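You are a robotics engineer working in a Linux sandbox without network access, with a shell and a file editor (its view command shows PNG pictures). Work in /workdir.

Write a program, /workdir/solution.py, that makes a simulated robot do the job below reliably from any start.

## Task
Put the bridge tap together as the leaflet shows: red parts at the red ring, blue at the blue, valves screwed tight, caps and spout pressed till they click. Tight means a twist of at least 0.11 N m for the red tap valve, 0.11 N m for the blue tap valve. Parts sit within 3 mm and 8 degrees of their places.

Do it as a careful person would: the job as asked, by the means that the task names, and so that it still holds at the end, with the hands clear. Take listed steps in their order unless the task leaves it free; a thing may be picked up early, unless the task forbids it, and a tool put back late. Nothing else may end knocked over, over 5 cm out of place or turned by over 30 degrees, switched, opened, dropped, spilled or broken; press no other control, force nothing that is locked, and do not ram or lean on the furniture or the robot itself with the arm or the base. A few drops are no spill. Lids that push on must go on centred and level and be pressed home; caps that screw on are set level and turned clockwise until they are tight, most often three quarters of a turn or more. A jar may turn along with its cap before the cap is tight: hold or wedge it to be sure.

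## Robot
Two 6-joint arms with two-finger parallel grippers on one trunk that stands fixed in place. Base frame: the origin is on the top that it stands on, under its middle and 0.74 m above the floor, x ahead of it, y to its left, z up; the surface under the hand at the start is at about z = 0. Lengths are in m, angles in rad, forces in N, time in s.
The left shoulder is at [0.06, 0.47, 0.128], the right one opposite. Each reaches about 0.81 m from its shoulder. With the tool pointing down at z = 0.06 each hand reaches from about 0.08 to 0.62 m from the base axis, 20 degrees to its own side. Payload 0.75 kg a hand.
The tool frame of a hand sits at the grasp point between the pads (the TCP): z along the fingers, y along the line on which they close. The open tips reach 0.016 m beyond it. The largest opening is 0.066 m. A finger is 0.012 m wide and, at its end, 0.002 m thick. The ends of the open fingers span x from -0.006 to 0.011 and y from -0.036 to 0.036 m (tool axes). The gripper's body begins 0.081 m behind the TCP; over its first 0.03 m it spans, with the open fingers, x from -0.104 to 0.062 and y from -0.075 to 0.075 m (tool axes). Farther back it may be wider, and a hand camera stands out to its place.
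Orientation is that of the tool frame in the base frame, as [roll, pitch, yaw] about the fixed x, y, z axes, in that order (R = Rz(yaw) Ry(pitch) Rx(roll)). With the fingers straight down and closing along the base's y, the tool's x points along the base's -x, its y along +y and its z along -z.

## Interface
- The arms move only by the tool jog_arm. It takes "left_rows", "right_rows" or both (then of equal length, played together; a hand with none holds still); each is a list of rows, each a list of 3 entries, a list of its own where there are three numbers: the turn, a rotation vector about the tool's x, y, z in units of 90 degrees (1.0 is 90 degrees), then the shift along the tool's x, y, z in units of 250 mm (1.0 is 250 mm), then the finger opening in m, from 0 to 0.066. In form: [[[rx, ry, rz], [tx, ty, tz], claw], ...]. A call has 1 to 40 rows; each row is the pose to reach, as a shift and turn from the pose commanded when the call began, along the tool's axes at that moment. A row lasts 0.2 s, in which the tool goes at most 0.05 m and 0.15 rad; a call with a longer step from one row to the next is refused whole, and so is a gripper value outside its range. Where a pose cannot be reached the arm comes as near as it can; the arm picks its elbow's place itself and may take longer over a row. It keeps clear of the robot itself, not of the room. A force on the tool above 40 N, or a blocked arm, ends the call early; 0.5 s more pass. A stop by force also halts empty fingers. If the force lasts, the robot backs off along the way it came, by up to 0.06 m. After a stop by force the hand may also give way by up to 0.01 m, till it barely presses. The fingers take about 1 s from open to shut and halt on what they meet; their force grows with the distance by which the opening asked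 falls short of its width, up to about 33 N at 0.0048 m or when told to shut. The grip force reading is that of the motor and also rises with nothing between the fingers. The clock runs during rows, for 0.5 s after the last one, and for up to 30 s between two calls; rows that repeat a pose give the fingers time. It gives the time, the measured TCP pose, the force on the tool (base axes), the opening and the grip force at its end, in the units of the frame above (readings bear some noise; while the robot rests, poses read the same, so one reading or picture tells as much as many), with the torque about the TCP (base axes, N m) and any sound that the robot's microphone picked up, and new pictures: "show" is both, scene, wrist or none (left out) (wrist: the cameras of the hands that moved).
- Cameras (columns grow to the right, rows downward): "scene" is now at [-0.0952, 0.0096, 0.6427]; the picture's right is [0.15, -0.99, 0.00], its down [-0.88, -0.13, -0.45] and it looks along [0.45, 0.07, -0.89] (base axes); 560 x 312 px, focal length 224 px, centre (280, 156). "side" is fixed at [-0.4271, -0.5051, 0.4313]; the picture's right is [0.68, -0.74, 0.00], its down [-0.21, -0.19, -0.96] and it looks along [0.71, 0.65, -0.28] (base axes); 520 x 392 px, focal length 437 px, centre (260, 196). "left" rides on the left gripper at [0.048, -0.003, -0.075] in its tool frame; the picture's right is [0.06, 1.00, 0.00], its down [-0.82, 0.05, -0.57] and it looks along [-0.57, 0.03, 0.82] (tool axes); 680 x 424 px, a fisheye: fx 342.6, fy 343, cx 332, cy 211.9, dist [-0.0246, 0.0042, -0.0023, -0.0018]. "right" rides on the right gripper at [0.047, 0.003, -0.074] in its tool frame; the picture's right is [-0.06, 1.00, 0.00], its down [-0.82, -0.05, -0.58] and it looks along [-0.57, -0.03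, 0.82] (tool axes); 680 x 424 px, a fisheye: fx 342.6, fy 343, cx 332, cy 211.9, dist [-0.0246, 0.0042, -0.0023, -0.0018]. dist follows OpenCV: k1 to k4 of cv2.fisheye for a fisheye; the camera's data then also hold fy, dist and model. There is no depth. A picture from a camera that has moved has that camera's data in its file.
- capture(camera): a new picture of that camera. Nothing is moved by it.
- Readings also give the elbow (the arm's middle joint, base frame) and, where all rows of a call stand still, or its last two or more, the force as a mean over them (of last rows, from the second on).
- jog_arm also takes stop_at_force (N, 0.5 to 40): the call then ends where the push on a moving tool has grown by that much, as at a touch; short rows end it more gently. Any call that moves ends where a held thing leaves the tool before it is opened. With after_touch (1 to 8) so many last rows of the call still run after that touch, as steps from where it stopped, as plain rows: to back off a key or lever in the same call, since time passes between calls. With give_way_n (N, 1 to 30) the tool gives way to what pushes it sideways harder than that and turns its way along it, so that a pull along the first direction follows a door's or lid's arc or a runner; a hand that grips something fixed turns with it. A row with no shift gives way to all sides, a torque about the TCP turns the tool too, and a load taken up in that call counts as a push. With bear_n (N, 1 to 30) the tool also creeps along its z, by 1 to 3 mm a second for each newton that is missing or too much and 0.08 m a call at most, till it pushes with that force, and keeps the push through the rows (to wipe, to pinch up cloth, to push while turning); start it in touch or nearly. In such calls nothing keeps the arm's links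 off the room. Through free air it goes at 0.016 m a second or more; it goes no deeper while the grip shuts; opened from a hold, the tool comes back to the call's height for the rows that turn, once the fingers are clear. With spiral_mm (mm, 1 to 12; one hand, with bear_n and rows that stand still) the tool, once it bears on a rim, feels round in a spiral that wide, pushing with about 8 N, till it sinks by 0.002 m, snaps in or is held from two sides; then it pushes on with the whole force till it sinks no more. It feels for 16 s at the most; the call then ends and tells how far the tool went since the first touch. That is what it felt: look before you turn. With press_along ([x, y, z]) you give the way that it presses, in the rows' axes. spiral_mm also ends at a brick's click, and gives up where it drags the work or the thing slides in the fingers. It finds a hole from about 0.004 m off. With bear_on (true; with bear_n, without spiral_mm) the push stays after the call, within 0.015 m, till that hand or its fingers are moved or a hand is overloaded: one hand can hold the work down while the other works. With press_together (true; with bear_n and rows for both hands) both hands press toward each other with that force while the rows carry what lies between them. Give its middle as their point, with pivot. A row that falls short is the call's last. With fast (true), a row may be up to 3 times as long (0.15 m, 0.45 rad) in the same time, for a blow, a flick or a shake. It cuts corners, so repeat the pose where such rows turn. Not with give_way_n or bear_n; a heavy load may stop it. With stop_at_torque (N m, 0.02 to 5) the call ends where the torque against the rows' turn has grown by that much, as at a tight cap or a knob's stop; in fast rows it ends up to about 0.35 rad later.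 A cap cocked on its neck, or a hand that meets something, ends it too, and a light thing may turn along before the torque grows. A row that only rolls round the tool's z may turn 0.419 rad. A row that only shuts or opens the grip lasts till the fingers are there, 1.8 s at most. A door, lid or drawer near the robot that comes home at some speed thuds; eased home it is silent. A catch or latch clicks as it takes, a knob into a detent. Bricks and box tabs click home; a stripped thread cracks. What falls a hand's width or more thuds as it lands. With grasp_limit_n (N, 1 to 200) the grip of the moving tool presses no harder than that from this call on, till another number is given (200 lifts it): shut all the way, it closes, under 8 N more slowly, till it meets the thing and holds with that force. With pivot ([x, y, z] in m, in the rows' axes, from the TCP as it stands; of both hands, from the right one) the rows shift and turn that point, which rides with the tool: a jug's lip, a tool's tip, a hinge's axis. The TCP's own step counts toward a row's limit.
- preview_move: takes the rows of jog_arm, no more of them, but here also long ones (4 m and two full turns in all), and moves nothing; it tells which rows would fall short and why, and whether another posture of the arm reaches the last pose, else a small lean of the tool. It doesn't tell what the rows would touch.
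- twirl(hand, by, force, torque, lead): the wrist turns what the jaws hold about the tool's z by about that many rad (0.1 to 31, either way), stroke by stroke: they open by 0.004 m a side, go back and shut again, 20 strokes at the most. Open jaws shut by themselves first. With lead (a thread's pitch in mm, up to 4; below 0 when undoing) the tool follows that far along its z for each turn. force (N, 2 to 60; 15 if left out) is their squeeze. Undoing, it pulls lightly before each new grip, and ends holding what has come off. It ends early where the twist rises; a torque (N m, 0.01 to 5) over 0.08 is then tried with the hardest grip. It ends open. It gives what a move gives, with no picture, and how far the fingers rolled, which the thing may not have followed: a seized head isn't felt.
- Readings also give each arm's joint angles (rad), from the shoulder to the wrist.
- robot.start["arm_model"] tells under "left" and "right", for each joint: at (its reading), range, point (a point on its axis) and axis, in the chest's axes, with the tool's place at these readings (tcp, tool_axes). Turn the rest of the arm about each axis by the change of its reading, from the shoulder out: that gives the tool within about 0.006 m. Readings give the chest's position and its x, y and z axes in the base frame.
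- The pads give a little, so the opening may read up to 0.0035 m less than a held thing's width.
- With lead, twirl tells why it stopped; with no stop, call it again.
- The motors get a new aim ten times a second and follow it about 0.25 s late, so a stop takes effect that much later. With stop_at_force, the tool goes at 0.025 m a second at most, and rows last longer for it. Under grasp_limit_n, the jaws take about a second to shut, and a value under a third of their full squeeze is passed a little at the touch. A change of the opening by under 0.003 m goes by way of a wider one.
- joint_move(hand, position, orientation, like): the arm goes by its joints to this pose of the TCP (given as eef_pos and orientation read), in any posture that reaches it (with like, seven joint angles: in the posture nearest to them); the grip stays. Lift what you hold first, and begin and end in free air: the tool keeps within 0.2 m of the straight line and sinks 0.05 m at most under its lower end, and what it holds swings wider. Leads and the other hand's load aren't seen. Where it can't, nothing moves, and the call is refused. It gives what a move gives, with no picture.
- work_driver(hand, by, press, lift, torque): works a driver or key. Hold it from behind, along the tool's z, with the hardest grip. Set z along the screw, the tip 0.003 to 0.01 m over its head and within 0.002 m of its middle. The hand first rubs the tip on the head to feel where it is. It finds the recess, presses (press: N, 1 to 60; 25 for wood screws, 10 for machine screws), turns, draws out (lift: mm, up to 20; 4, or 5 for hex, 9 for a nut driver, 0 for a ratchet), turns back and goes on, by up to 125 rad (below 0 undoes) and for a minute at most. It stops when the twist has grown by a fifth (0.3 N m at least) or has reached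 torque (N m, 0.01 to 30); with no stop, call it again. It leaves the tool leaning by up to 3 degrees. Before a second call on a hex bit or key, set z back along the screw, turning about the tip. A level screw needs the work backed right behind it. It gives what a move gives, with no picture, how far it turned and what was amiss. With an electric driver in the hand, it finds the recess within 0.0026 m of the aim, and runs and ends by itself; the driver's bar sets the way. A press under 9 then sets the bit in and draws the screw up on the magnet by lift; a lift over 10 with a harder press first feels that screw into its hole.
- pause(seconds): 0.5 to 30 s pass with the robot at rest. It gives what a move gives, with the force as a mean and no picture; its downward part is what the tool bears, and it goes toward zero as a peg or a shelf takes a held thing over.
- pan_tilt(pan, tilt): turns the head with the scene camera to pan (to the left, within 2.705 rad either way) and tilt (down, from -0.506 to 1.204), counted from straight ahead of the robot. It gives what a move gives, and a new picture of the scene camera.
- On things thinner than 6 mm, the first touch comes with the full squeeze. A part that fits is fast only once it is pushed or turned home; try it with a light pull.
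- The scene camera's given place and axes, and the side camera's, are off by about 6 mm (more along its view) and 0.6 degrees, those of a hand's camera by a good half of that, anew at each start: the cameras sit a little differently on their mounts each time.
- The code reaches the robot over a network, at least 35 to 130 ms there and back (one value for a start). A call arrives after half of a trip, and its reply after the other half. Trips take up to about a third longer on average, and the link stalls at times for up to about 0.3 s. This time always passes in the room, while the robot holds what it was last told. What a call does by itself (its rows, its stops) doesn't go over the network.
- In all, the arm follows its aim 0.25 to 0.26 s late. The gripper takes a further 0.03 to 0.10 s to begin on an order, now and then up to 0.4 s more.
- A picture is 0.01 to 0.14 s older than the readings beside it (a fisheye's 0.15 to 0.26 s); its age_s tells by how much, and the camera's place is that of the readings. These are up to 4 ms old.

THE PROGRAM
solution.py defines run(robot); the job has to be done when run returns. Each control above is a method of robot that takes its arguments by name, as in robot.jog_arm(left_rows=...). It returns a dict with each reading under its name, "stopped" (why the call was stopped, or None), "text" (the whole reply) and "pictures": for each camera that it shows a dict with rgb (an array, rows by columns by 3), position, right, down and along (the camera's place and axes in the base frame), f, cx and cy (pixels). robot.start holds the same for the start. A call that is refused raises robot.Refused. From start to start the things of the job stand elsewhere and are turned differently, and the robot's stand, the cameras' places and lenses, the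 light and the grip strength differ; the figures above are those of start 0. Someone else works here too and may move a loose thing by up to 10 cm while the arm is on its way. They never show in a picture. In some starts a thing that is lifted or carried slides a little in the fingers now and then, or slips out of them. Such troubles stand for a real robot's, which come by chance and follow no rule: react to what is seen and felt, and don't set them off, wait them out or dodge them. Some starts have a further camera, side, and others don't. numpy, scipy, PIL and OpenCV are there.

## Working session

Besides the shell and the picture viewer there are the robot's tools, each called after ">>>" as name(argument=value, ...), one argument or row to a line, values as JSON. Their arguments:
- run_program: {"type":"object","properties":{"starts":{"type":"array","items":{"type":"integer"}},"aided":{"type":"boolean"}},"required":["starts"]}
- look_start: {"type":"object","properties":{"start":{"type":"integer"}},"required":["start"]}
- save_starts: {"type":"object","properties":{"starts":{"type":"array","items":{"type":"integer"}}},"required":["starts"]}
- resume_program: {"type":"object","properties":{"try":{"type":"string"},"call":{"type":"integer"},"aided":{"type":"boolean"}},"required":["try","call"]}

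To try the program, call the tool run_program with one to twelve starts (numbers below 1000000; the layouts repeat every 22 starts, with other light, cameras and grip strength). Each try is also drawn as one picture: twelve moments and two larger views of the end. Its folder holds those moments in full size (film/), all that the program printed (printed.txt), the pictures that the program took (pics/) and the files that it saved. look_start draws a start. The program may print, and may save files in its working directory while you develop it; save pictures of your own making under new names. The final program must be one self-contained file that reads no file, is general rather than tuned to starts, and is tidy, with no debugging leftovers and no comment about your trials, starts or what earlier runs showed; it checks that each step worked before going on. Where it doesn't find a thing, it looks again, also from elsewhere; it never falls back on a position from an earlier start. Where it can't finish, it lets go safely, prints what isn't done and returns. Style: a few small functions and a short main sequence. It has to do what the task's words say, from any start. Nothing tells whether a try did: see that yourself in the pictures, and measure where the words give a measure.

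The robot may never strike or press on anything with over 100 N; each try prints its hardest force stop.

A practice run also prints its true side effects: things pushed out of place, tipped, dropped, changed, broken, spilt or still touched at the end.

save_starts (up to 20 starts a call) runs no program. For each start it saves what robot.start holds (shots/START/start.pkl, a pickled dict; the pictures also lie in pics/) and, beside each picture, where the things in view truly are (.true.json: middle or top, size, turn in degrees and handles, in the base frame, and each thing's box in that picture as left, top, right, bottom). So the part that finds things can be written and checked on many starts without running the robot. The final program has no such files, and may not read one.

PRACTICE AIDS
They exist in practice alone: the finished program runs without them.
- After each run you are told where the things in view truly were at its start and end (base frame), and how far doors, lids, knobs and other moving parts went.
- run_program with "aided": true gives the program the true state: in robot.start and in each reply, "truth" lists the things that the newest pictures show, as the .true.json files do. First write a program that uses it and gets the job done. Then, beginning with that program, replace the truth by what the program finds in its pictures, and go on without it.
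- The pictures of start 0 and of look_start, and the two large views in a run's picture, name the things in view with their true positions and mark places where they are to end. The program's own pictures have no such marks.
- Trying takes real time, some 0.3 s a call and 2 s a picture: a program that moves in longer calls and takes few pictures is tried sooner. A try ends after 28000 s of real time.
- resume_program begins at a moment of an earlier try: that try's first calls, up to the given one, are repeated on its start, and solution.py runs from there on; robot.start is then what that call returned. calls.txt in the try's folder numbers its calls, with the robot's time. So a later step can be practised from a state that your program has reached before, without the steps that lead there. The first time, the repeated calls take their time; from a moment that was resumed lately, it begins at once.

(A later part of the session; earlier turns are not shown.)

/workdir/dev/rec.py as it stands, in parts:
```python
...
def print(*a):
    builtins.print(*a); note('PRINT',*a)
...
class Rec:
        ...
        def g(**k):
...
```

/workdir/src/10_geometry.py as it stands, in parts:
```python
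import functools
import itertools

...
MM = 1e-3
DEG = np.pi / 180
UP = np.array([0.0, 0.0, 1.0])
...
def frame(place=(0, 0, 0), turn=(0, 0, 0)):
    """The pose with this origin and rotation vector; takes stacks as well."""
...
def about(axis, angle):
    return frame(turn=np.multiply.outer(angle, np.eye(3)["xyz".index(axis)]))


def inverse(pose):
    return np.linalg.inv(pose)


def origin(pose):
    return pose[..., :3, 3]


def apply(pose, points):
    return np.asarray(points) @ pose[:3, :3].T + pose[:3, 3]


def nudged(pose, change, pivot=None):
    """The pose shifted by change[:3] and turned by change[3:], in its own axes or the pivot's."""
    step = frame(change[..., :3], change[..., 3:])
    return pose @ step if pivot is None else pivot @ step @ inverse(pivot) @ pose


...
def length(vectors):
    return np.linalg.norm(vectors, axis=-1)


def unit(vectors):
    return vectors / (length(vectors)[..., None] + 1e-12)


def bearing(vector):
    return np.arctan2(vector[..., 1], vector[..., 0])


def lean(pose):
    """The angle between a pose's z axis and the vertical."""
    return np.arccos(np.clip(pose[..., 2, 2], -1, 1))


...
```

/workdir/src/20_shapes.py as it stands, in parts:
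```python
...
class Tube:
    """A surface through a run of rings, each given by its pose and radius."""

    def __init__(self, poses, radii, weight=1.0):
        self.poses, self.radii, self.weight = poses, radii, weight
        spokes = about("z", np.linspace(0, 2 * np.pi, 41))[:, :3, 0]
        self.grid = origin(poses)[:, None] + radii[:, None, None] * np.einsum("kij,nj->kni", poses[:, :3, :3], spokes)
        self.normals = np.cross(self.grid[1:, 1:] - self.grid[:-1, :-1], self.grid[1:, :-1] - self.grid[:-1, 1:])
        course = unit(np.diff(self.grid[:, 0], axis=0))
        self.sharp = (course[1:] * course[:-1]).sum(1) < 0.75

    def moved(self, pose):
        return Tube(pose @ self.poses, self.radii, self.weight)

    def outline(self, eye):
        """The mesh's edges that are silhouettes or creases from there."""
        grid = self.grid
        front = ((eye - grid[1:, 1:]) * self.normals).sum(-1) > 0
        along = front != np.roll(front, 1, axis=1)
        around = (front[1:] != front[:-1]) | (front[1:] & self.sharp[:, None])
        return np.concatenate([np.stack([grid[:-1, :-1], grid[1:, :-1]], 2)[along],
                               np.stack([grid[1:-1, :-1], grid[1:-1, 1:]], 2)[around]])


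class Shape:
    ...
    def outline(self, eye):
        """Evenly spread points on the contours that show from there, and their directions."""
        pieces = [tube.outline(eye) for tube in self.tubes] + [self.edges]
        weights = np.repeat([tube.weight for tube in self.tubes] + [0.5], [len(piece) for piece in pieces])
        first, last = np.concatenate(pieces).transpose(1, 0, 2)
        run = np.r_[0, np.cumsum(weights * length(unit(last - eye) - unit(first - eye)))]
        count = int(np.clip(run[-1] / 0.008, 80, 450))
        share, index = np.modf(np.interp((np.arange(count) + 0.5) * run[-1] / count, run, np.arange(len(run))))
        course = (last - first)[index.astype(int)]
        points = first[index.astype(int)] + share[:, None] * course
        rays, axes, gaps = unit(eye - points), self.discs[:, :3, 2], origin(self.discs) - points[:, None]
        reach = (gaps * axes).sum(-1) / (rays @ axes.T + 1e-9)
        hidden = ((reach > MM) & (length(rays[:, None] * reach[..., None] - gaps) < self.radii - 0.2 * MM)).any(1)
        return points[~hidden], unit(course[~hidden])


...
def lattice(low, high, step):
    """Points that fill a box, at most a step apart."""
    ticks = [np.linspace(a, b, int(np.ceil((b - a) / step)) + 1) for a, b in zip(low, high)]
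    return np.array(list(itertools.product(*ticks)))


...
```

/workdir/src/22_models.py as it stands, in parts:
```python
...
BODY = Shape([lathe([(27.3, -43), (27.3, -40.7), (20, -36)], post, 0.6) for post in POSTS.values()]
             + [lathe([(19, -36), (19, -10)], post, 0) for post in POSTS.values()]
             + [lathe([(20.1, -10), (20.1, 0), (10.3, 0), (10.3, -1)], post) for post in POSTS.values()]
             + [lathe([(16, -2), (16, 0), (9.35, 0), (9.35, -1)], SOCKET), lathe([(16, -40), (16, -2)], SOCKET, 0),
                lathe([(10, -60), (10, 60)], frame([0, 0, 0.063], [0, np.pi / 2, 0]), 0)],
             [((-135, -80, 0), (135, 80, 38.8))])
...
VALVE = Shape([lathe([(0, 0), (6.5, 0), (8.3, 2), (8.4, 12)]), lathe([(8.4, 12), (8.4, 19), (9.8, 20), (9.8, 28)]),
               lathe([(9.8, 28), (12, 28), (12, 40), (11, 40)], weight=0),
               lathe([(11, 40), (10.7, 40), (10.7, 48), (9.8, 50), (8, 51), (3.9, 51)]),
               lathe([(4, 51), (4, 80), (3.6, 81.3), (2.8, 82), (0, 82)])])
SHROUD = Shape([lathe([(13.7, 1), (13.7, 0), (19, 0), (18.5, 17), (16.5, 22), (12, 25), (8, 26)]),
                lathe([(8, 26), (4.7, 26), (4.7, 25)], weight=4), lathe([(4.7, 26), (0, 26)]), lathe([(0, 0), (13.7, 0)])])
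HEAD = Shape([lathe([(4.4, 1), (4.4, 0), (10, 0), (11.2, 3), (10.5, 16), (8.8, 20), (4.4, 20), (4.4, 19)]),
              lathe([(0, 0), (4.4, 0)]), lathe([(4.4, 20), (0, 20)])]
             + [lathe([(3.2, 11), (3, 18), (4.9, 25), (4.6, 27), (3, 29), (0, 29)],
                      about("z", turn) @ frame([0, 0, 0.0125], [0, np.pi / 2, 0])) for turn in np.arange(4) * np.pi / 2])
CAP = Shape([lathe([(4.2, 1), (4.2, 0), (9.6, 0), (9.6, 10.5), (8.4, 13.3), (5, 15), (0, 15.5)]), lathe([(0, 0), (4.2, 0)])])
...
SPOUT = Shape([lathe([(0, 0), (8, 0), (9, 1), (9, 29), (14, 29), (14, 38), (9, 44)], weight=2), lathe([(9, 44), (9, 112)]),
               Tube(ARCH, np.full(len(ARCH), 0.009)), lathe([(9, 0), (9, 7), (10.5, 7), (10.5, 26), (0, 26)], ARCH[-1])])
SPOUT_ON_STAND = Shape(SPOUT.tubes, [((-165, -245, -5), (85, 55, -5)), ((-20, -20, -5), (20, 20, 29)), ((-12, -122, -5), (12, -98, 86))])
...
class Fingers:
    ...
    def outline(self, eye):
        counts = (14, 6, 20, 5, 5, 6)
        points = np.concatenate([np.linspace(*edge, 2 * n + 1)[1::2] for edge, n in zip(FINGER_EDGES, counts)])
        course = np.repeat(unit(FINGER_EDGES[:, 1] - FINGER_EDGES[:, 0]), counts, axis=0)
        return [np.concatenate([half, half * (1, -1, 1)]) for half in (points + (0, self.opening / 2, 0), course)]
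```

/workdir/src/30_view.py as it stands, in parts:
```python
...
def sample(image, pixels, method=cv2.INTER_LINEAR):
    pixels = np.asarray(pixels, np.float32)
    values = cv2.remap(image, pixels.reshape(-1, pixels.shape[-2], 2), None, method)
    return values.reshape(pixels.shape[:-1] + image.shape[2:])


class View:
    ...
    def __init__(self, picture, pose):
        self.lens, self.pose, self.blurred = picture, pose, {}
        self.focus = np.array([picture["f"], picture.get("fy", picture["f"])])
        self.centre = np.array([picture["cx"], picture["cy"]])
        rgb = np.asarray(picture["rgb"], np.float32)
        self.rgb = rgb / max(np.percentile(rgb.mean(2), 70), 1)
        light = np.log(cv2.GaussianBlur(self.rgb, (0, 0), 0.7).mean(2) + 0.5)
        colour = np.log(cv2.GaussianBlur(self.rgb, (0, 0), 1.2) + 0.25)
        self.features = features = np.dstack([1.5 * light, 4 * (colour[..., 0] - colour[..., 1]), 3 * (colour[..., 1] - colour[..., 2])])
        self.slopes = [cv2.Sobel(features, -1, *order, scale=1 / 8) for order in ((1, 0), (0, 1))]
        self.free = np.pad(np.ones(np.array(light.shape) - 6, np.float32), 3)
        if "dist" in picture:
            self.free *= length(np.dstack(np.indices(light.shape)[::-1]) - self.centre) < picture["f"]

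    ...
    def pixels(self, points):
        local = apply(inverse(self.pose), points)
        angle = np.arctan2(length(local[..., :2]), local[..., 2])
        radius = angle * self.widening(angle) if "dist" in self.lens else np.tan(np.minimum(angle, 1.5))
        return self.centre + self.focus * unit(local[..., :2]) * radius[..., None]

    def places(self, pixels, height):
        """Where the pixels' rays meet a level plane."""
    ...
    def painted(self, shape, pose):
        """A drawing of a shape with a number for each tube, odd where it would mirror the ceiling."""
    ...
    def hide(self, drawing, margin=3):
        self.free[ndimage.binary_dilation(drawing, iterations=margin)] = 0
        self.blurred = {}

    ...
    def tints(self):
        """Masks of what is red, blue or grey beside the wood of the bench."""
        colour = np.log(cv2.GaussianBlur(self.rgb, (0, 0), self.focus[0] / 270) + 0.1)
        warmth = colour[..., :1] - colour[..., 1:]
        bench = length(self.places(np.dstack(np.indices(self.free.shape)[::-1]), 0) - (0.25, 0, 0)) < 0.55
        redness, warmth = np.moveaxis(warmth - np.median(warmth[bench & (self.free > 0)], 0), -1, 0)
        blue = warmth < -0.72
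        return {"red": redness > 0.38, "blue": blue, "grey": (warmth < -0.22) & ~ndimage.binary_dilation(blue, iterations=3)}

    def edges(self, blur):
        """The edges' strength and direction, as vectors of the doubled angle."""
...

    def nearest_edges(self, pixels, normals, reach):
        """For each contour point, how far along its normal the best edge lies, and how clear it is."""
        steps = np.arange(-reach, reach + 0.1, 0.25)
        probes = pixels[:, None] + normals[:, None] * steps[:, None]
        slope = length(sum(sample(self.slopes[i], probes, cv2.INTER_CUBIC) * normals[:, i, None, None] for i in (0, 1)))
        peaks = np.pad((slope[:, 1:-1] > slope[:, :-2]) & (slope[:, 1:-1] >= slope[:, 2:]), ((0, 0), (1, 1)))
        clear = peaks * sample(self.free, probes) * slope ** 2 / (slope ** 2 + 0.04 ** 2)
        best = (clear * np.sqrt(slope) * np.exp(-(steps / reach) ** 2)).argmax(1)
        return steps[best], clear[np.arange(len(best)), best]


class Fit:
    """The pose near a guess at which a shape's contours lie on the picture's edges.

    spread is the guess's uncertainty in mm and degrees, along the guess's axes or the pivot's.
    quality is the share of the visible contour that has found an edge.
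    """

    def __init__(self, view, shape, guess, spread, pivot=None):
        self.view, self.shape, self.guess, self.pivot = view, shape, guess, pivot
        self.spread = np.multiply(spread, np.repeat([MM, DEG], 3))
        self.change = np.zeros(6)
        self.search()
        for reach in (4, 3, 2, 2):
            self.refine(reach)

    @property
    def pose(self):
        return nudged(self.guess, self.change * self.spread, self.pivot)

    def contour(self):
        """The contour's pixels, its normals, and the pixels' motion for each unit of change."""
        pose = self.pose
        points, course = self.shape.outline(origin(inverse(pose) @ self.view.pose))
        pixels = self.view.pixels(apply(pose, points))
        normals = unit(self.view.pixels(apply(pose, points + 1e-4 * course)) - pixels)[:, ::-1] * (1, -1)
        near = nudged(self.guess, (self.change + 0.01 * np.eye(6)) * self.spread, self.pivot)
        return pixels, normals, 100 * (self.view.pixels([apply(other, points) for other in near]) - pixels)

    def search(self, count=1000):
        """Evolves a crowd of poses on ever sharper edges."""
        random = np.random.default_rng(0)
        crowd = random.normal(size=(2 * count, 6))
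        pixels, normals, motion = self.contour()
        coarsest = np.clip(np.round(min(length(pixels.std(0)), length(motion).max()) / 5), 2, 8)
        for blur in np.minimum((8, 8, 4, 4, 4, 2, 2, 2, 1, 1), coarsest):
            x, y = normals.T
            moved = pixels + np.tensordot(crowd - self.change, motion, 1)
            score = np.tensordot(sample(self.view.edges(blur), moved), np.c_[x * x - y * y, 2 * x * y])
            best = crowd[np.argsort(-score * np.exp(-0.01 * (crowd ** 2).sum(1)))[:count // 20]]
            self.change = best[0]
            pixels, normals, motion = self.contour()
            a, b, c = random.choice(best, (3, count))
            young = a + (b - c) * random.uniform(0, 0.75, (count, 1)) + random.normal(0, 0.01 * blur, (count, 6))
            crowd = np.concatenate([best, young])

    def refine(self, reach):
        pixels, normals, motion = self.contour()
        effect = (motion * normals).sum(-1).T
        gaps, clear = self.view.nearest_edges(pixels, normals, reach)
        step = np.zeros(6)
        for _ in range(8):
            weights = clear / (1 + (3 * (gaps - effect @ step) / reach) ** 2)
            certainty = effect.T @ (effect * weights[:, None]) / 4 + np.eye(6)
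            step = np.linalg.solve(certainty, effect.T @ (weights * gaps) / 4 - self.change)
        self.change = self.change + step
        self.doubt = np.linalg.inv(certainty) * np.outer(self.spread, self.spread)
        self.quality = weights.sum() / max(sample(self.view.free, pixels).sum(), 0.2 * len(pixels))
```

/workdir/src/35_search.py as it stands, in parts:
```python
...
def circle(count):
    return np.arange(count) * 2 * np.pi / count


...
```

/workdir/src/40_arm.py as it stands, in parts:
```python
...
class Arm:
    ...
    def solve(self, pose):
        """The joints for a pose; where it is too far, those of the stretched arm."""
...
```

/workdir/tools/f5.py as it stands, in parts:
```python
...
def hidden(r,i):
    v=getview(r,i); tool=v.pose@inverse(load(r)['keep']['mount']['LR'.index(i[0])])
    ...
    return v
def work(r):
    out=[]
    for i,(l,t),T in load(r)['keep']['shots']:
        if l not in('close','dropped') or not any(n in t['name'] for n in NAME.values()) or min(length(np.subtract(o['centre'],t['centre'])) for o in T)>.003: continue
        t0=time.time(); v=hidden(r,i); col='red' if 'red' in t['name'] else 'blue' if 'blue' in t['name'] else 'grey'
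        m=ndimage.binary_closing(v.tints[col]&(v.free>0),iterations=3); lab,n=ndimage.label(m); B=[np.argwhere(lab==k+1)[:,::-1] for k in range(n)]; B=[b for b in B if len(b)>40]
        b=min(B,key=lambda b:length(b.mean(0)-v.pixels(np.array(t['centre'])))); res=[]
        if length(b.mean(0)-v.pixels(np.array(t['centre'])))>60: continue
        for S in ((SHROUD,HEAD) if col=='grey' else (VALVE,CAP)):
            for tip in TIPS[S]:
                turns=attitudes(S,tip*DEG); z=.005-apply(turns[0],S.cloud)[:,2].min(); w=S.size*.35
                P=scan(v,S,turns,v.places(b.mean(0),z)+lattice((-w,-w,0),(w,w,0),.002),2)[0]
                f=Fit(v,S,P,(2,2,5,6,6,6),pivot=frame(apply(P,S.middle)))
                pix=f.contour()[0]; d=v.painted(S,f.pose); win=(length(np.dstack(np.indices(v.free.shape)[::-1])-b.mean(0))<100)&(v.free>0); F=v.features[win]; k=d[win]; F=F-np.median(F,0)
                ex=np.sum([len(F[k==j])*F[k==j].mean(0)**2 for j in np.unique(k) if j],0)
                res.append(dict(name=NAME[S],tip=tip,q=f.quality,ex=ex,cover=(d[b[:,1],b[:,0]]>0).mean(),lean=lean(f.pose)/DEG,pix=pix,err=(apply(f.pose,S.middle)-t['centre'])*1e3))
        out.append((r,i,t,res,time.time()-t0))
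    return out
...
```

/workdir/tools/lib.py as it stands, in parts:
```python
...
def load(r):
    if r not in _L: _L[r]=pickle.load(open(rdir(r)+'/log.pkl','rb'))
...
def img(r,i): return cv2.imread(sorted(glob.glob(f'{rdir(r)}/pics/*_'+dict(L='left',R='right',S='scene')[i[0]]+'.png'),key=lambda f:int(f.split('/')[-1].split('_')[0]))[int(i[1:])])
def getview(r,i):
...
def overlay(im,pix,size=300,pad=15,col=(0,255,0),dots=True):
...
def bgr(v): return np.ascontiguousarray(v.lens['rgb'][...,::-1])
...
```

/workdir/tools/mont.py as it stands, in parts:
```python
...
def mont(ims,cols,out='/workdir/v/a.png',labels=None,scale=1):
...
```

```bash
cd /workdir && python3 - <<'E'
p='tools/f5.py'; s=open(p).read()
s=s.replace("w=S.size*.35","w=S.size*.5").replace("res.append(dict(","res.append(dict(k=k,rgb=None if res else cv2.GaussianBlur(v.rgb,(0,0),1.)[win],")
open(p,'w').write(s)
E
cd tools; export OMP_NUM_THREADS=1; python3 f5.py;  cat > f6.py <<'E'
from lib import *
D=pickle.load(open('../v/rec.pkl','rb')); ims=[];lab=[]
for r,i,t,res,_ in D:
    rgb=res[0]['rgb']; c=np.log(rgb+.25); F=np.c_[4*(c[:,0]-c[:,1]),3*(c[:,1]-c[:,2]),2*np.log(rgb.max(1)+.1),1.5*np.log(rgb.mean(1)+.5),10*np.maximum(0,.6-rgb.max(1))]; F-=np.median(F,0)
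    for x in res: k=x['k']; x['ex']=np.sum([len(F[k==j])*F[k==j].mean(0)**2 for j in np.unique(k) if j],0)
def test(w,pq,pc,show=False):
  ms=[]
  for r,i,t,res,_ in D:
    for x in res: x['e']=(x['ex']*(1,1,*w)).sum()*x['q']**pq*x['cover']**pc
    res.sort(key=lambda x:-x['e']); ok=lambda x:x['name'] in t['name'] and (abs(x['lean']-t['tilt'])<14 or x['name']=='head' and abs(180-x['lean']-t['tilt'])<14)
    good=[x for x in res if ok(x)]; bad=[x for x in res if not ok(x)][0]; g=good[0] if good else res[1]; ms.append(g['e']/bad['e'])
    if show and (not good or g['e']<1.03*bad['e']):
        print(r,i,t['name'],t['tilt'],*['| %s %d l%d q%.2f c%.2f e%.0f %s'%(x['name'],x['tip'],x['lean'],x['q'],x['cover'],x['e'],x['ex'].astype(int)) for x in (g,bad)],'' if good else 'NONE')
        ims.extend([overlay(img(r,i),x['pix'],150,6) for x in (g,bad)]); lab.extend(['%d %s %d'%(r,i,t['tilt']),'%d'%bad['lean']])
  ms=np.array(ms); return int((ms<1.03).sum()),int((ms<1).sum()),int((ms<.93).sum())
for w in ((0,.3,0),(.5,0,0),(1,0,0),(0,.3,.5),(0,.3,1.5)): print(w,[test(w,pq,pc) for pq in (.1,.2,.4) for pc in (1,3)])
test(*eval(sys.argv[1]),True); mont(ims[:80],10,labels=lab)
E
python3 f6.py '(.5,0,0),.2,2'
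```

```text
(0, 0.3, 0) [(12, 6, 3), (12, 8, 3), (9, 7, 3), (10, 8, 3), (8, 7, 5), (9, 6, 5)]
(0.5, 0, 0) [(15, 13, 5), (15, 14, 3), (14, 12, 4), (15, 8, 3), (10, 8, 6), (7, 6, 5)]
(1, 0, 0) [(23, 14, 7), (17, 13, 5), (18, 15, 7), (15, 11, 4), (13, 11, 9), (10, 8, 5)]
(0, 0.3, 0.5) [(11, 10, 5), (10, 7, 4), (12, 8, 5), (9, 7, 3), (10, 8, 6), (6, 6, 5)]
(0, 0.3, 1.5) [(11, 10, 7), (12, 9, 6), (11, 11, 5), (10, 10, 5), (11, 9, 5), (10, 7, 6)]
23 L8 cross head 0 | head 0 l2 q0.52 c0.97 e1167 [ 206  515 1376  293  352] | head 28 l14 q0.41 c0.96 e1171 [ 206  503 1606  341  326] 
23 L18 cross head 4 | head 0 l5 q0.50 c0.98 e942 [176 509 891 135 267] | head 28 l23 q0.39 c0.99 e942 [175 501 970 151 247] 
25 R6 blue index cap 0 | index 0 l3 q0.48 c1.00 e3554 [1534 2314  546  149    5] | index 137 l139 q0.61 c1.00 e3767 [1574 2361  457  143    3] 
33 L20 valve shroud 180 | shroud 180 l178 q0.59 c1.00 e2729 [ 411 1100 3042  426 2583] | shroud 25 l27 q0.37 c0.99 e2738 [ 400 1061 3948  570 4841] 
33 L21 cross head 180 | head 180 l177 q0.45 c0.98 e1038 [ 200  517 1094  208  460] | head 28 l18 q0.34 c0.98 e1018 [ 196  512 1220  233  282] 
37 L9 valve shroud 0 | shroud 0 l1 q0.44 c1.00 e1406 [ 211  672 1545  254 1795] | shroud 25 l24 q0.41 c0.97 e1441 [ 208  621 2002  292 2014] 
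37 R12 red index cap 180 | index 180 l178 q0.55 c1.00 e3341 [3311  230  475  179  802] | index 0 l9 q0.74 c1.00 e3398 [3319  234  105  128  195] 
41 R7 blue index cap 137 | index 137 l138 q0.43 c1.00 e2057 [ 786 1520  259   80   16] | index 0 l5 q0.61 c0.99 e2286 [ 861 1580  219   66   17] 
41 L17 valve shroud 0 | shroud 0 l1 q0.45 c1.00 e2240 [ 331 1265 2068  246 1913] | shroud 25 l22 q0.39 c0.99 e2456 [ 305 1241 2919  381 2078] 
41 R12 red index cap 180 | index 180 l178 q0.46 c1.00 e2271 [2219  287  319  172  163] | index 0 l8 q0.62 c1.00 e2378 [2257  295  157  142   35] 
42 L8 cross head 0 | head 0 l2 q0.51 c1.00 e865 [  89  293 1228  225  227] | head 28 l18 q0.39 c0.96 e846 [  82  271 1498  286  354] 
42 L21 valve shroud 90 | shroud 90 l97 q0.48 c0.96 e863 [258 759 114  59 365] | shroud 180 l178 q0.29 c1.00 e1071 [342 884 293 218 219] 
43 L6 cross head 0 | head 0 l4 q0.46 c0.88 e928 [  94  441 1755  324 1658] | shroud 25 l25 q0.31 c0.76 e1042 [  57  358 3721  697 3686] 
43 L20 valve shroud 90 | shroud 90 l101 q0.53 c0.99 e557 [ 56 259 655 108  52] | shroud 25 l23 q0.28 c0.99 e580 [ 63 298 791 136  64] 
```

```bash
cd /workdir/tools; export OMP_NUM_THREADS=1; cat > f7.py <<'E'
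from lib import *
print([ (j.get('name'),j['range']) for j in load(23)['log'][0][2]['arm_model']['left']['joints']])
RUNS=[23,25,26,28,31,33,37,38,39,41,42,43]
def disc(r): r=max(int(r),1); return cv2.getStructuringElement(cv2.MORPH_ELLIPSE,(2*r+1,2*r+1))
def bulky(v):
    scale=v.focus[0]/v.pose[2,3]
    m=np.uint8(ndimage.binary_closing(sum(v.tints.values()),iterations=2))
    core=cv2.morphologyEx(np.uint8(ndimage.binary_fill_holes(m)),cv2.MORPH_OPEN,disc(.025*scale))
    return cv2.dilate(core,disc(.009*scale))&m>0
def blobs(v,big):
    scale=v.focus[0]/v.pose[2,3]; out=[]
    for c,m in v.tints.items():
        m=m&(v.free>0)&~big
        lab,n=ndimage.label(cv2.dilate(np.uint8(m),disc(.003*scale)))
        for k in range(n):
            b=np.argwhere((lab==k+1)&m); size=np.sqrt(len(b))*length(v.places(b.mean(0)[::-1],.02)-origin(v.pose))/v.focus[0]
            out.append((c,b[:,::-1],size,v.rgb[tuple(b.T)].mean(1).max()))
    return out
ims=[]; G={}; F=[]
for r in RUNS:
  for i,(l,t0),T in load(r)['keep']['shots']:
    if l not in('scene','scene2'): continue
    v=getview(r,i); im=bgr(v)
    for S,name,z in ((BODY,'body',0),(SPOUT,'spout',.014)):
        t=[t for t in T if name in t['name']][0]; Q=frame([*t['centre'][:2],z],np.radians(t['yaw'])*UP)@frame([0,0.0535*(name=='spout'),0])
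        v.hide(v.painted(S,Fit(v,S if S is BODY else SPOUT_ON_STAND,Q,(10,10,5,.5,.5,2)).pose),2)
    big=bulky(v); im[big]//=2; im[big,1]+=60
    B=[(c,v.places(b.mean(0),.02),s,lum,b) for c,b,s,lum in blobs(v,big)]; B=[b for b in B if -.1<b[1][0]<.65 and abs(b[1][1])<.63]; used=set()
    for o in T:
        if not any(k in o['name'] for k in ('valve','head','index')): continue
        col='red' if 'red' in o['name'] else 'blue' if 'blue' in o['name'] else 'grey'
        m=[k for k,b in enumerate(B) if b[0]==col and length((b[1]-o['centre'])[:2])<.05]
        used|=set(m)
        if not m: print('miss',r,i,o['name'],o['centre']); cv2.circle(im,v.pixels(np.array(o['centre'])).astype(int),12,(0,0,255),1)
        else: b=max((B[k] for k in m),key=lambda b:b[2]); G.setdefault(o['name'],[]).append((b[2]*1e3,b[3],length((b[1]-o['centre'])[:2])*1e3))
    for k,b in enumerate(B):
        if k not in used and (b[0]!='grey' or .015<b[2]<.07 and b[3]>.75): F.append((r,b[0],b[1][:2].round(2).tolist(),round(b[2]*1e3),round(float(b[3]),1))); cv2.circle(im,b[4].mean(0).astype(int),6,(255,0,255),1)
    if l=='scene2': ims.append(im)
for k,g in G.items(): print(k,*[np.percentile(x,[0,10,50,100]) for x in np.transpose(g)])
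print(len(F),F[:30]); mont(ims,3,labels=RUNS,scale=.92)
E
python3 f7.py
```

```text
Traceback (most recent call last):
  File "/workdir/tools/f7.py", line 2, in <module>
    print([ (j.get('name'),j['range']) for j in load(23)['log'][0][2]['arm_model']['left']['joints']])
                                                ~~~~~~~~~~~~~~~~~~~~~~~~~~~~~~~~~~~~~~~~~~^^^^^^^^^^
KeyError: 'joints'
```

View /workdir/v/a.png

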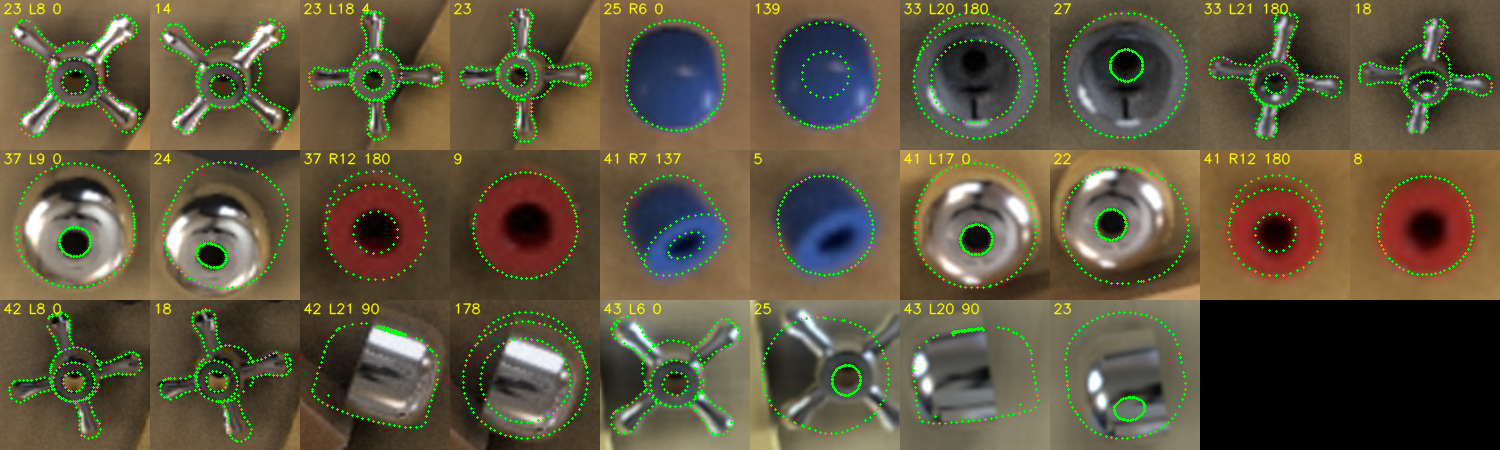

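```bash
cd /workdir && python3 - <<'E'
p='src/20_shapes.py'; s=open(p).read()
s=s.replace('''        weights = np.repeat([tube.weight for tube in self.tubes] + [0.5], [len(piece) for piece in pieces])
''','''        weights = [tube.weight ** abs(unit(apply(inverse(tube.poses[0]), eye))[2]) for tube in self.tubes] + [0.5]
        weights = np.repeat(weights, [len(piece) for piece in pieces])
''').replace('''each given by its pose and radius."""''','''each given by its pose and radius; weight is how much its contour counts, seen end on."""''')
open(p,'w').write(s)
E
sed -i 's/(4.7, 25)\], weight=4/(4.7, 25)], weight=5/' src/22_models.py
cd /workdir/tools; export OMP_NUM_THREADS=1; sed -i "2s/.*/print(str(load(23)['log'][0][2]['arm_model']['left'])[:900])/" f7.py; python3 f7.py
```

```text
{'at': [0.89308, 0.20909, 0.0, 1.29608, 0.00087, 1.653, 0.88733], 'range': [[-3.05433, 3.05433], [-1.81514, 1.22173], [0.0, 0.0], [0.03491, 3.10669], [-3.05433, 3.05433], [-1.8326, 2.19911], [-3.05433, 3.05433]], 'point': [[0.06, 0.47, -0.048], [0.06, 0.47, 0.0], [0.06, 0.47, 0.0], [0.1356, 0.3761, 0.2811], [0.2607, 0.2207, 0.2943], [0.3233, 0.1429, 0.3008], [0.3221, 0.1442, 0.1961]], 'axis': [[0.0, 0.0, -1.0], [0.779, 0.6271, 0.0], [0.0, 0.0, 0.0], [0.779, 0.6271, 0.0], [-0.6257, 0.7773, -0.0657], [0.779, 0.627, -0.0009], [0.011, -0.0123, 0.9999]], 'slides': [False, False, False, False, False, False, False], 'tcp': [0.3212, 0.1454, 0.1011], 'tool_axes': [[-0.9999, 0.005, 0.0102], [0.0051, 0.9999, 0.0122], [-0.0102, 0.0123, -0.9999]]}
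miss 39 S3 valve shroud [0.698, 0.491, 0.013]
valve shroud [23.39 26.62 30.16 35.48] [2.06 2.13 2.31 2.51] [ 2.07  6.01 11.2  27.62]
cross head [ 8.42 17.01 29.19 52.03] [1.85 1.96 2.31 2.52] [ 0.83  3.85 11.32 32.41]
red tap valve [10.28 11.62 16.86 21.75] [0.37 0.55 0.67 0.92] [14.11 16.9  28.37 47.07]
red index cap [11.71 13.01 16.57 19.54] [0.58 0.65 0.77 1.26] [ 2.06  4.77  9.67 23.14]
blue tap valve [ 5.78  7.48 10.99 14.69] [0.46 0.51 0.6  1.14] [ 5.07  8.2  25.41 39.33]
blue index cap [10.54 12.21 13.43 15.02] [0.7  0.72 0.91 1.66] [ 0.94  3.92 12.2  26.33]
7 [(31, 'grey', [0.52, -0.5], 23, 1.1), (31, 'grey', [0.52, -0.5], 23, 1.1), (31, 'grey', [0.35, 0.23], 15, 0.9), (39, 'blue', [0.24, -0.63], 13, 0.6), (39, 'blue', [0.24, -0.63], 13, 0.7), (42, 'grey', [0.0, 0.56], 15, 1.7), (43, 'red', [0.41, 0.23], 4, 0.1)]
```

View /workdir/v/a.png

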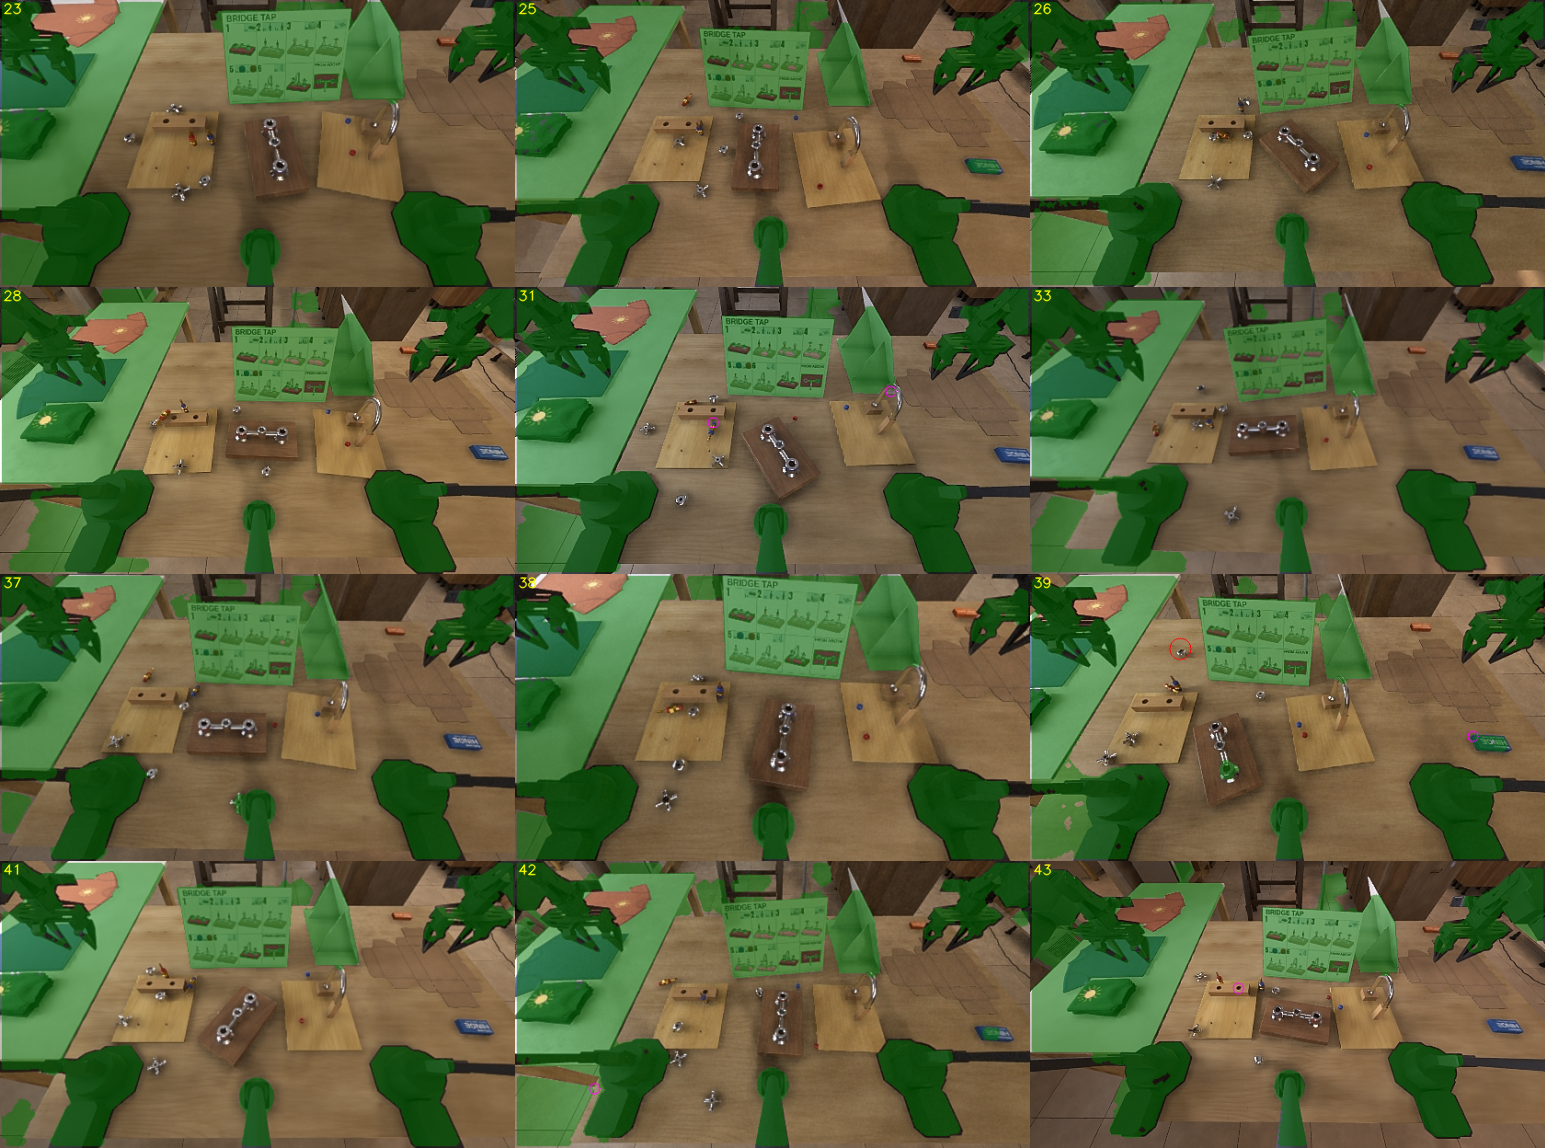

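```bash
cd /workdir && python3 - <<'E'
p='src/10_geometry.py'; s=open(p).read()
s=s.replace('import functools\n','import dataclasses\nimport functools\n')
s=s.replace('''def apply(pose, points):
    return np.asarray(points) @ pose[:3, :3].T + pose[:3, 3]
''','''def apply(pose, points):
    """Any points through one pose, or a list of points through each of a stack of poses."""
    return np.asarray(points) @ pose[..., :3, :3].swapaxes(-1, -2) + (origin(pose) if pose.ndim == 2 else pose[..., None, :3, 3])
''')
s=s.rstrip()+'''


def circle(count):
    return np.arange(count) * 2 * np.pi / count


def products(*stacks):
    """Every chain of one pose from each stack."""
    return functools.reduce(lambda a, b: (a.reshape(-1, 1, 4, 4) @ b).reshape(-1, 4, 4), stacks)


def pointing(place, heading, tilt=0.0):
    """The tool at a place, fingers down and then raised by tilt toward the heading; one pose for each combination."""
    return products(frame(place), about("z", heading), about("y", np.pi - np.asarray(tilt)))
'''
open(p,'w').write(s)
p='src/22_models.py'; s=open(p).read()
s=s.replace('for turn in np.arange(4) * np.pi / 2])','for turn in circle(4) + np.pi / 4])')
s=s.rstrip()+'''


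HAND_BOXES = [((-15, -75, -98), (15, 75, -72)), ((20, -10, -88), (62, 10, -72)), ((-112, -22, -135), (-65, 22, -92)),
              ((-65, -12, -128), (-20, 12, -85)), ((-35, -30, -230), (20, 30, -110))]


def hand_cloud(opening):
    """Points all over a hand, in the tool's frame."""
    back = np.r_[0:24:4, 24:90:9]
    low, high, thick = (np.interp(back, (0, 32, 66, 88), run) for run in ((-2, -14, -26, -20), (7, 15, 26, 20), (2, 15, 27, 35)))
    corners = itertools.product((low, (low + high) / 2, high), (back / 10, thick))
    finger = MM * np.concatenate([np.c_[x, y, 16 - back] for x, y in corners]) + (0, opening / 2, 0)
    return np.concatenate([finger, finger * (1, -1, 1)] + [MM * lattice(*box, 24) for box in HAND_BOXES])


class Kind:
    """A kind of part: how it may lie, how it is held and how it goes on. Measures are given in mm and degrees.

    It is held at one of the heights in holds, where it has that width. Its foot ends at the height seat,
    and meets what it goes on when it is higher than that by entry.
    """

    def __init__(self, name, shape, tips, width, holds, seat, entry, turns=24, sides=24, coloured=False, clicks=False):
        self.name, self.shape, self.coloured, self.clicks = name, shape, coloured, clicks
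        self.tips, self.width, self.entry, self.opening = DEG * np.array(tips), MM * width, MM * entry, MM * (width + 16)
        self.seats = frame(MM * seat * UP) @ about("z", circle(turns) + np.pi / 4 * (turns == 4))
        tilts = np.arange(0, 141, 10) * DEG
        grasps = pointing(MM * np.outer(holds, UP), circle(sides), tilts)
        self.tilts = np.resize(tilts, len(grasps))
        self.grasps = grasps @ frame(np.outer(np.sin(self.tilts), 0.004 * UP) - (0.0025, 0, 0.012))


VALVES = Kind("valve", VALVE, tips=(0, 90), width=24, holds=[37], seat=-22, entry=22, coloured=True)
SHROUDS = Kind("shroud", SHROUD, tips=(0, 25, 90, 180), width=38, holds=[12], seat=0, entry=30)
HEADS = Kind("cross head", HEAD, tips=(0, 28, 180), width=29, holds=[12], seat=26, entry=28, turns=4, sides=4)
CAPS = Kind("cap", CAP, tips=(0, 90, 137, 180), width=19, holds=[8.5], seat=46, entry=8, coloured=True, clicks=True)
SPOUTS = Kind("spout", SPOUT, tips=(-90, 90), width=19, holds=[70, 85, 100], seat=-25, entry=25, turns=1, clicks=True)
KINDS = (VALVES, SHROUDS, HEADS, CAPS, SPOUTS)


@dataclasses.dataclass(eq=False)
class Part:
    kind: Kind
    colour: str
    pose: np.ndarray

    @property
    def middle(self):
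        return apply(self.pose, self.kind.shape.middle)

    @property
    def cloud(self):
        return apply(self.pose, self.kind.shape.cloud)
'''
open(p,'w').write(s)

p='src/30_view.py'; s=open(p).read()
s=s.replace("self.features = features = np.dstack","self.features = np.dstack").replace("cv2.Sobel(features","cv2.Sobel(self.features")
s=s.replace('''    def nearest_edges(''','''    def agreement(self, pixels, courses, blur):
        """How well contours through these pixels, in these directions, lie on the edges."""
        x, y = np.moveaxis(courses, -1, 0)
        return (sample(self.edges(blur), pixels) * np.stack([y * y - x * x, -2 * x * y], -1)).sum(-1).mean(-1)

    def nearest_edges(''')
a=s.index('class Fit:')
s=s[:a]+'''class Fit:
    """The pose near a guess at which a shape's contours lie on the edges of some views.

    spread is the guess's uncertainty in mm and degrees, along the guess's axes or the pivot's.
    quality is the share of the visible contour that has found an edge.
    """

    def __init__(self, views, shape, guess, spread, pivot=None):
        self.views, self.shape, self.guess, self.pivot = views, shape, guess, pivot
        self.spread = np.multiply(spread, np.repeat([MM, DEG], 3))
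        self.change = np.zeros(6)
        self.search()
        for reach in (4, 3, 2, 2):
            self.refine(reach)

    @property
    def pose(self):
        return nudged(self.guess, self.change * self.spread, self.pivot)

    def contour(self, view):
        """The contour's pixels, its directions, and the pixels' motion for each unit of change."""
        pose = self.pose
        points, course = self.shape.outline(origin(inverse(pose) @ view.pose))
        pixels = view.pixels(apply(pose, points))
        courses = unit(view.pixels(apply(pose, points + 1e-4 * course)) - pixels)
        near = nudged(self.guess, (self.change + 0.01 * np.eye(6)) * self.spread, self.pivot)
        return pixels, courses, 100 * (view.pixels(apply(near, points)) - pixels)

    def search(self, count=1000):
        """Evolves a crowd of poses on ever sharper edges."""
        random = np.random.default_rng(0)
        crowd = random.normal(size=(2 * count, 6))
        pixels, _, motion = self.contour(self.views[0])
        coarsest = np.clip(np.round(min(length(pixels.std(0)), length(motion).max()) / 5), 2, 8)
        for blur in np.minimum((8, 8, 4, 4, 4, 2, 2, 2, 1, 1), coarsest):
            score = 0
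            for view in self.views:
                pixels, courses, motion = self.contour(view)
                score += view.agreement(pixels + np.tensordot(crowd - self.change, motion, 1), courses, blur)
            best = crowd[np.argsort(-score * np.exp(-0.01 * (crowd ** 2).sum(1)))[:count // 20]]
            self.change = best[0]
            a, b, c = random.choice(best, (3, count))
            young = a + (b - c) * random.uniform(0, 0.75, (count, 1)) + random.normal(0, 0.01 * blur, (count, 6))
            crowd = np.concatenate([best, young])

    def matches(self, view, reach):
        pixels, courses, motion = self.contour(view)
        normals = courses[:, ::-1] * (1, -1)
        return (motion * normals).sum(-1).T, sample(view.free, pixels), *view.nearest_edges(pixels, normals, reach)

    def refine(self, reach):
        effect, free, gaps, clear = map(np.concatenate, zip(*(self.matches(view, reach) for view in self.views)))
        step = np.zeros(6)
        for _ in range(8):
            weights = clear / (1 + (3 * (gaps - effect @ step) / reach) ** 2)
            certainty = effect.T @ (effect * weights[:, None]) / 4 + np.eye(6)
            step = np.linalg.solve(certainty, effect.T @ (weights * gaps) / 4 - self.change)
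        self.change = self.change + step
        self.doubt = np.linalg.inv(certainty) * np.outer(self.spread, self.spread)
        self.quality = weights.sum() / max(free.sum(), 0.2 * len(free))
'''
open(p,'w').write(s)
E
cat > src/35_search.py <<'E'


# ---------------------------------------------------------------- finding things in pictures

@dataclasses.dataclass(eq=False)
class Spot:
    """A patch of a picture that may be a part."""
    colour: str
    place: np.ndarray
    pixels: np.ndarray = None


def disc(view, radius):
    return cv2.getStructuringElement(cv2.MORPH_ELLIPSE, (2 * max(int(radius * view.focus[0] / view.pose[2, 3]), 1) + 1,) * 2)


def bulky(view):
    """The mask of what is neither wood nor small enough for a part."""
    foreign = ndimage.binary_closing(sum(view.tints.values()), iterations=2)
    core = cv2.morphologyEx(np.uint8(ndimage.binary_fill_holes(foreign)), cv2.MORPH_OPEN, disc(view, 0.027))
    return (cv2.dilate(core, disc(view, 0.009)) > 0) & foreign & (view.free > 0)


def spots_in(view):
    """The patches of red or blue, and the grey ones that glint."""
    spots, open_to_view = [], (view.free > 0) & ~bulky(view)
    for colour, mask in view.tints.items():
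        mask = mask & open_to_view
        labels, count = ndimage.label(cv2.dilate(np.uint8(mask), disc(view, 0.003)))
        for label in range(1, count + 1):
            patch = (labels == label) & mask
            pixels = np.argwhere(patch)[:, ::-1]
            place = view.places(pixels.mean(0), 0.02)
            size, glint = np.sqrt(len(pixels)) * length(place - origin(view.pose)) / view.focus[0], view.rgb[patch].max()
            if (size > 0.012 and glint > 1.4) if colour == "grey" else (size > 0.005 and glint > 0.4):
                spots.append(Spot(colour, place, pixels))
    return spots


def scan(view, shape, turns, places):
    """For each turn the place at which the contour lies best on the picture's edges; the best poses come first."""
    found = []
    for turn in turns:
        points, course = shape.outline(apply(inverse(turn), origin(view.pose) - places.mean(0)))
        pixels, ahead = (view.pixels(apply(turn, points + step * course)[::2] + places[:, None]) for step in (0, 1e-4))
        scores = view.agreement(pixels, unit(ahead - pixels), 2)
        found.append((scores.max(), frame(places[scores.argmax()]) @ turn))
    return [pose for _, pose in sorted(found, key=lambda entry: -entry[0])]


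def find_fixture(view, shape, height):
    """The fit of a large thing that stands level, anywhere before the robot."""
    guesses = scan(view, shape, about("z", circle(60)), lattice((0.05, -0.45, height), (0.5, 0.55, height), 0.012))
    return max((Fit([view], shape, guess, (5, 5, 5, 0.5, 0.5, 3)) for guess in guesses[:8]), key=lambda fit: fit.quality)


def attitudes(shape, tip):
    """The ways in which a shape can lie tipped so far, turned about its middle."""
    spins = circle(24)[:6] if shape is HEAD else 0
    return products(about("z", circle(int(1 + 23 * abs(np.sin(tip))))), about("y", tip), about("z", spins), frame(-shape.middle))


def likeness(fit, spots):
    """How well a fitted shape accounts for the colours about a spot, summed over the views."""
    total = 0
    for view, spot in zip(fit.views, spots):
        drawing = view.painted(fit.shape, fit.pose)
        near = (length(view.grid - spot.pixels.mean(0)) < 100) & (view.free > 0)
        numbers, looks = drawing[near], (view.features[near] - np.median(view.features[near], 0)) * (0.55, 1, 1)
        explained = sum((looks[numbers == n].sum(0) ** 2).sum() / (numbers == n).sum() for n in np.unique(numbers[numbers > 0]))
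        total += explained * (drawing[tuple(spot.pixels.T[::-1])] > 0).mean() ** 2
    return total * fit.quality ** 0.5


def shows_mouth(view, spot):
    """Whether there is a dark hole in a coloured spot."""
    inside = cv2.fillConvexPoly(np.zeros(view.free.shape, np.uint8), cv2.convexHull(spot.pixels), 1)
    light = cv2.GaussianBlur(view.rgb, (0, 0), 1).max(2)[ndimage.binary_erosion(inside, iterations=3)]
    return len(light) > 50 and np.percentile(light, 2) < 0.52 * np.median(light)


def same_spot(views, wanted):
    """The spot of each view that shows the wanted one, and its height; None if they don't both show it."""
    heights, pairs = np.arange(0, 0.16, 0.002), []
    for pair in itertools.product(*([spot for spot in spots_in(view) if spot.colour == wanted.colour] for view in views)):
        a, b = (view.places(spot.pixels.mean(0), heights[:, None]) for view, spot in zip(views, pair))
        best = length(a - b).argmin()
        pairs.append((3 * length(a - b)[best] + length(a - wanted.place)[best], pair, heights[best]))
    return min(pairs + [(0.09, None, None)], key=lambda entry: entry[0])[1:]


def recognise(views, wanted):
    """The part that two views show at a spot, or None."""
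    spots, height = same_spot(views, wanted)
    if spots is None:
        return None
    mouth, large = any(map(shows_mouth, views, spots)), np.ptp(spots[0].pixels, axis=0).max() > 150
    fits = []
    for kind, tip in [(kind, tip) for kind in KINDS for tip in kind.tips if kind.coloured == (wanted.colour != "grey")]:
        if kind is CAPS and (tip == 0 if mouth else tip > 2) or kind is SPOUTS and not large:
            continue
        shape = kind.shape
        for view, spot in zip(views, spots):
            places = view.places(spot.pixels.mean(0), height - 0.003) + shape.size * lattice((-0.5, -0.5, 0), (0.5, 0.5, 0), 0.035)
            guess = scan(view, shape, attitudes(shape, tip), places)[0]
            fit = Fit(views, shape, guess, (3, 3, 4) + (6 if tip % np.pi else 3,) * 2 + (6,), guess @ frame(shape.middle))
            fits.append((likeness(fit, spots) * (1.05 if tip == 0 else 1), kind, fit))
    _, kind, fit = max(fits, key=lambda entry: entry[0])
    if lean(fit.pose) < 10 * DEG and kind is not VALVES:
        fit = Fit(views, kind.shape, frame(origin(fit.pose), bearing(fit.pose[:, 0]) * UP), (2, 2, 2, 0.1, 0.1, 3))
    return Part(kind, wanted.colour, fit.pose) if fit.quality > 0.25 else None
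E
python3 - <<'E'
p='/workdir/src/30_view.py'; s=open(p).read()
s=s.replace('''        if "dist" in picture:
            self.free *= length(np.dstack(np.indices(light.shape)[::-1]) - self.centre) < picture["f"]''','''        self.grid = np.dstack(np.indices(light.shape)[::-1])
        if "dist" in picture:
            self.free *= length(self.grid - self.centre) < picture["f"]''').replace("self.places(np.dstack(np.indices(self.free.shape)[::-1]), 0)","self.places(self.grid, 0)")
open(p,'w').write(s)
E
cd tools; export OMP_NUM_THREADS=1; cat > f8.py <<'E'
from f5 import *
for r in RUNS:
    for i,(l,t),T in load(r)['keep']['shots']:
        if l in('close','dropped') and 'index' in t['name']:
            v=hidden(r,i); sp=min([s for s in spots_in(v) if s.colour in t['name']],key=lambda s:length(s.place-t['centre']),default=None)
            if sp is None: print('none',r,i); continue
            inside = cv2.fillConvexPoly(np.zeros(v.free.shape, np.uint8), cv2.convexHull(sp.pixels), 1)
            light = cv2.GaussianBlur(v.rgb, (0, 0), 1).max(2)[ndimage.binary_erosion(inside, iterations=3)]
            print('%s%d:%.2f'%(t['name'][0],t['tilt'],np.percentile(light,2)/np.median(light)),end=' ')
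E
python3 f8.py; grep -h "heard\|stopped\|left the" ../runs/01[5-9]*/out.txt | sed 's/.*\[\x27/[/' | cut -c1-220 | sed 's/[0-9.]\+/N/g' | sort | uniq -c | sort -rn | head -20
```

```text
r0:0.86 b0:0.75 b0:0.67 r0:0.77 r180:0.09 r0:0.78 b0:0.72 r0:0.79 b0:0.78 r0:0.82 r0:0.80 b0:0.77 r90:0.84 r0:0.84 b0:0.73 r0:0.80 none 37 R8
r180:0.09 b0:0.77 r0:0.77 r137:0.21 b0:0.65 r0:0.73 r0:0.81 r0:0.82 b137:0.58 r180:0.18 b0:0.71 r0:0.77 r90:0.83 r0:0.74 b0:0.63 r90:0.78       8 [heard: snap']
      7 [heard: thud']
      4 [stopped in row N (left hand): the torque grew by the amount asked; the commanded pose is now the measured one']
      2 [heard: pop']
```

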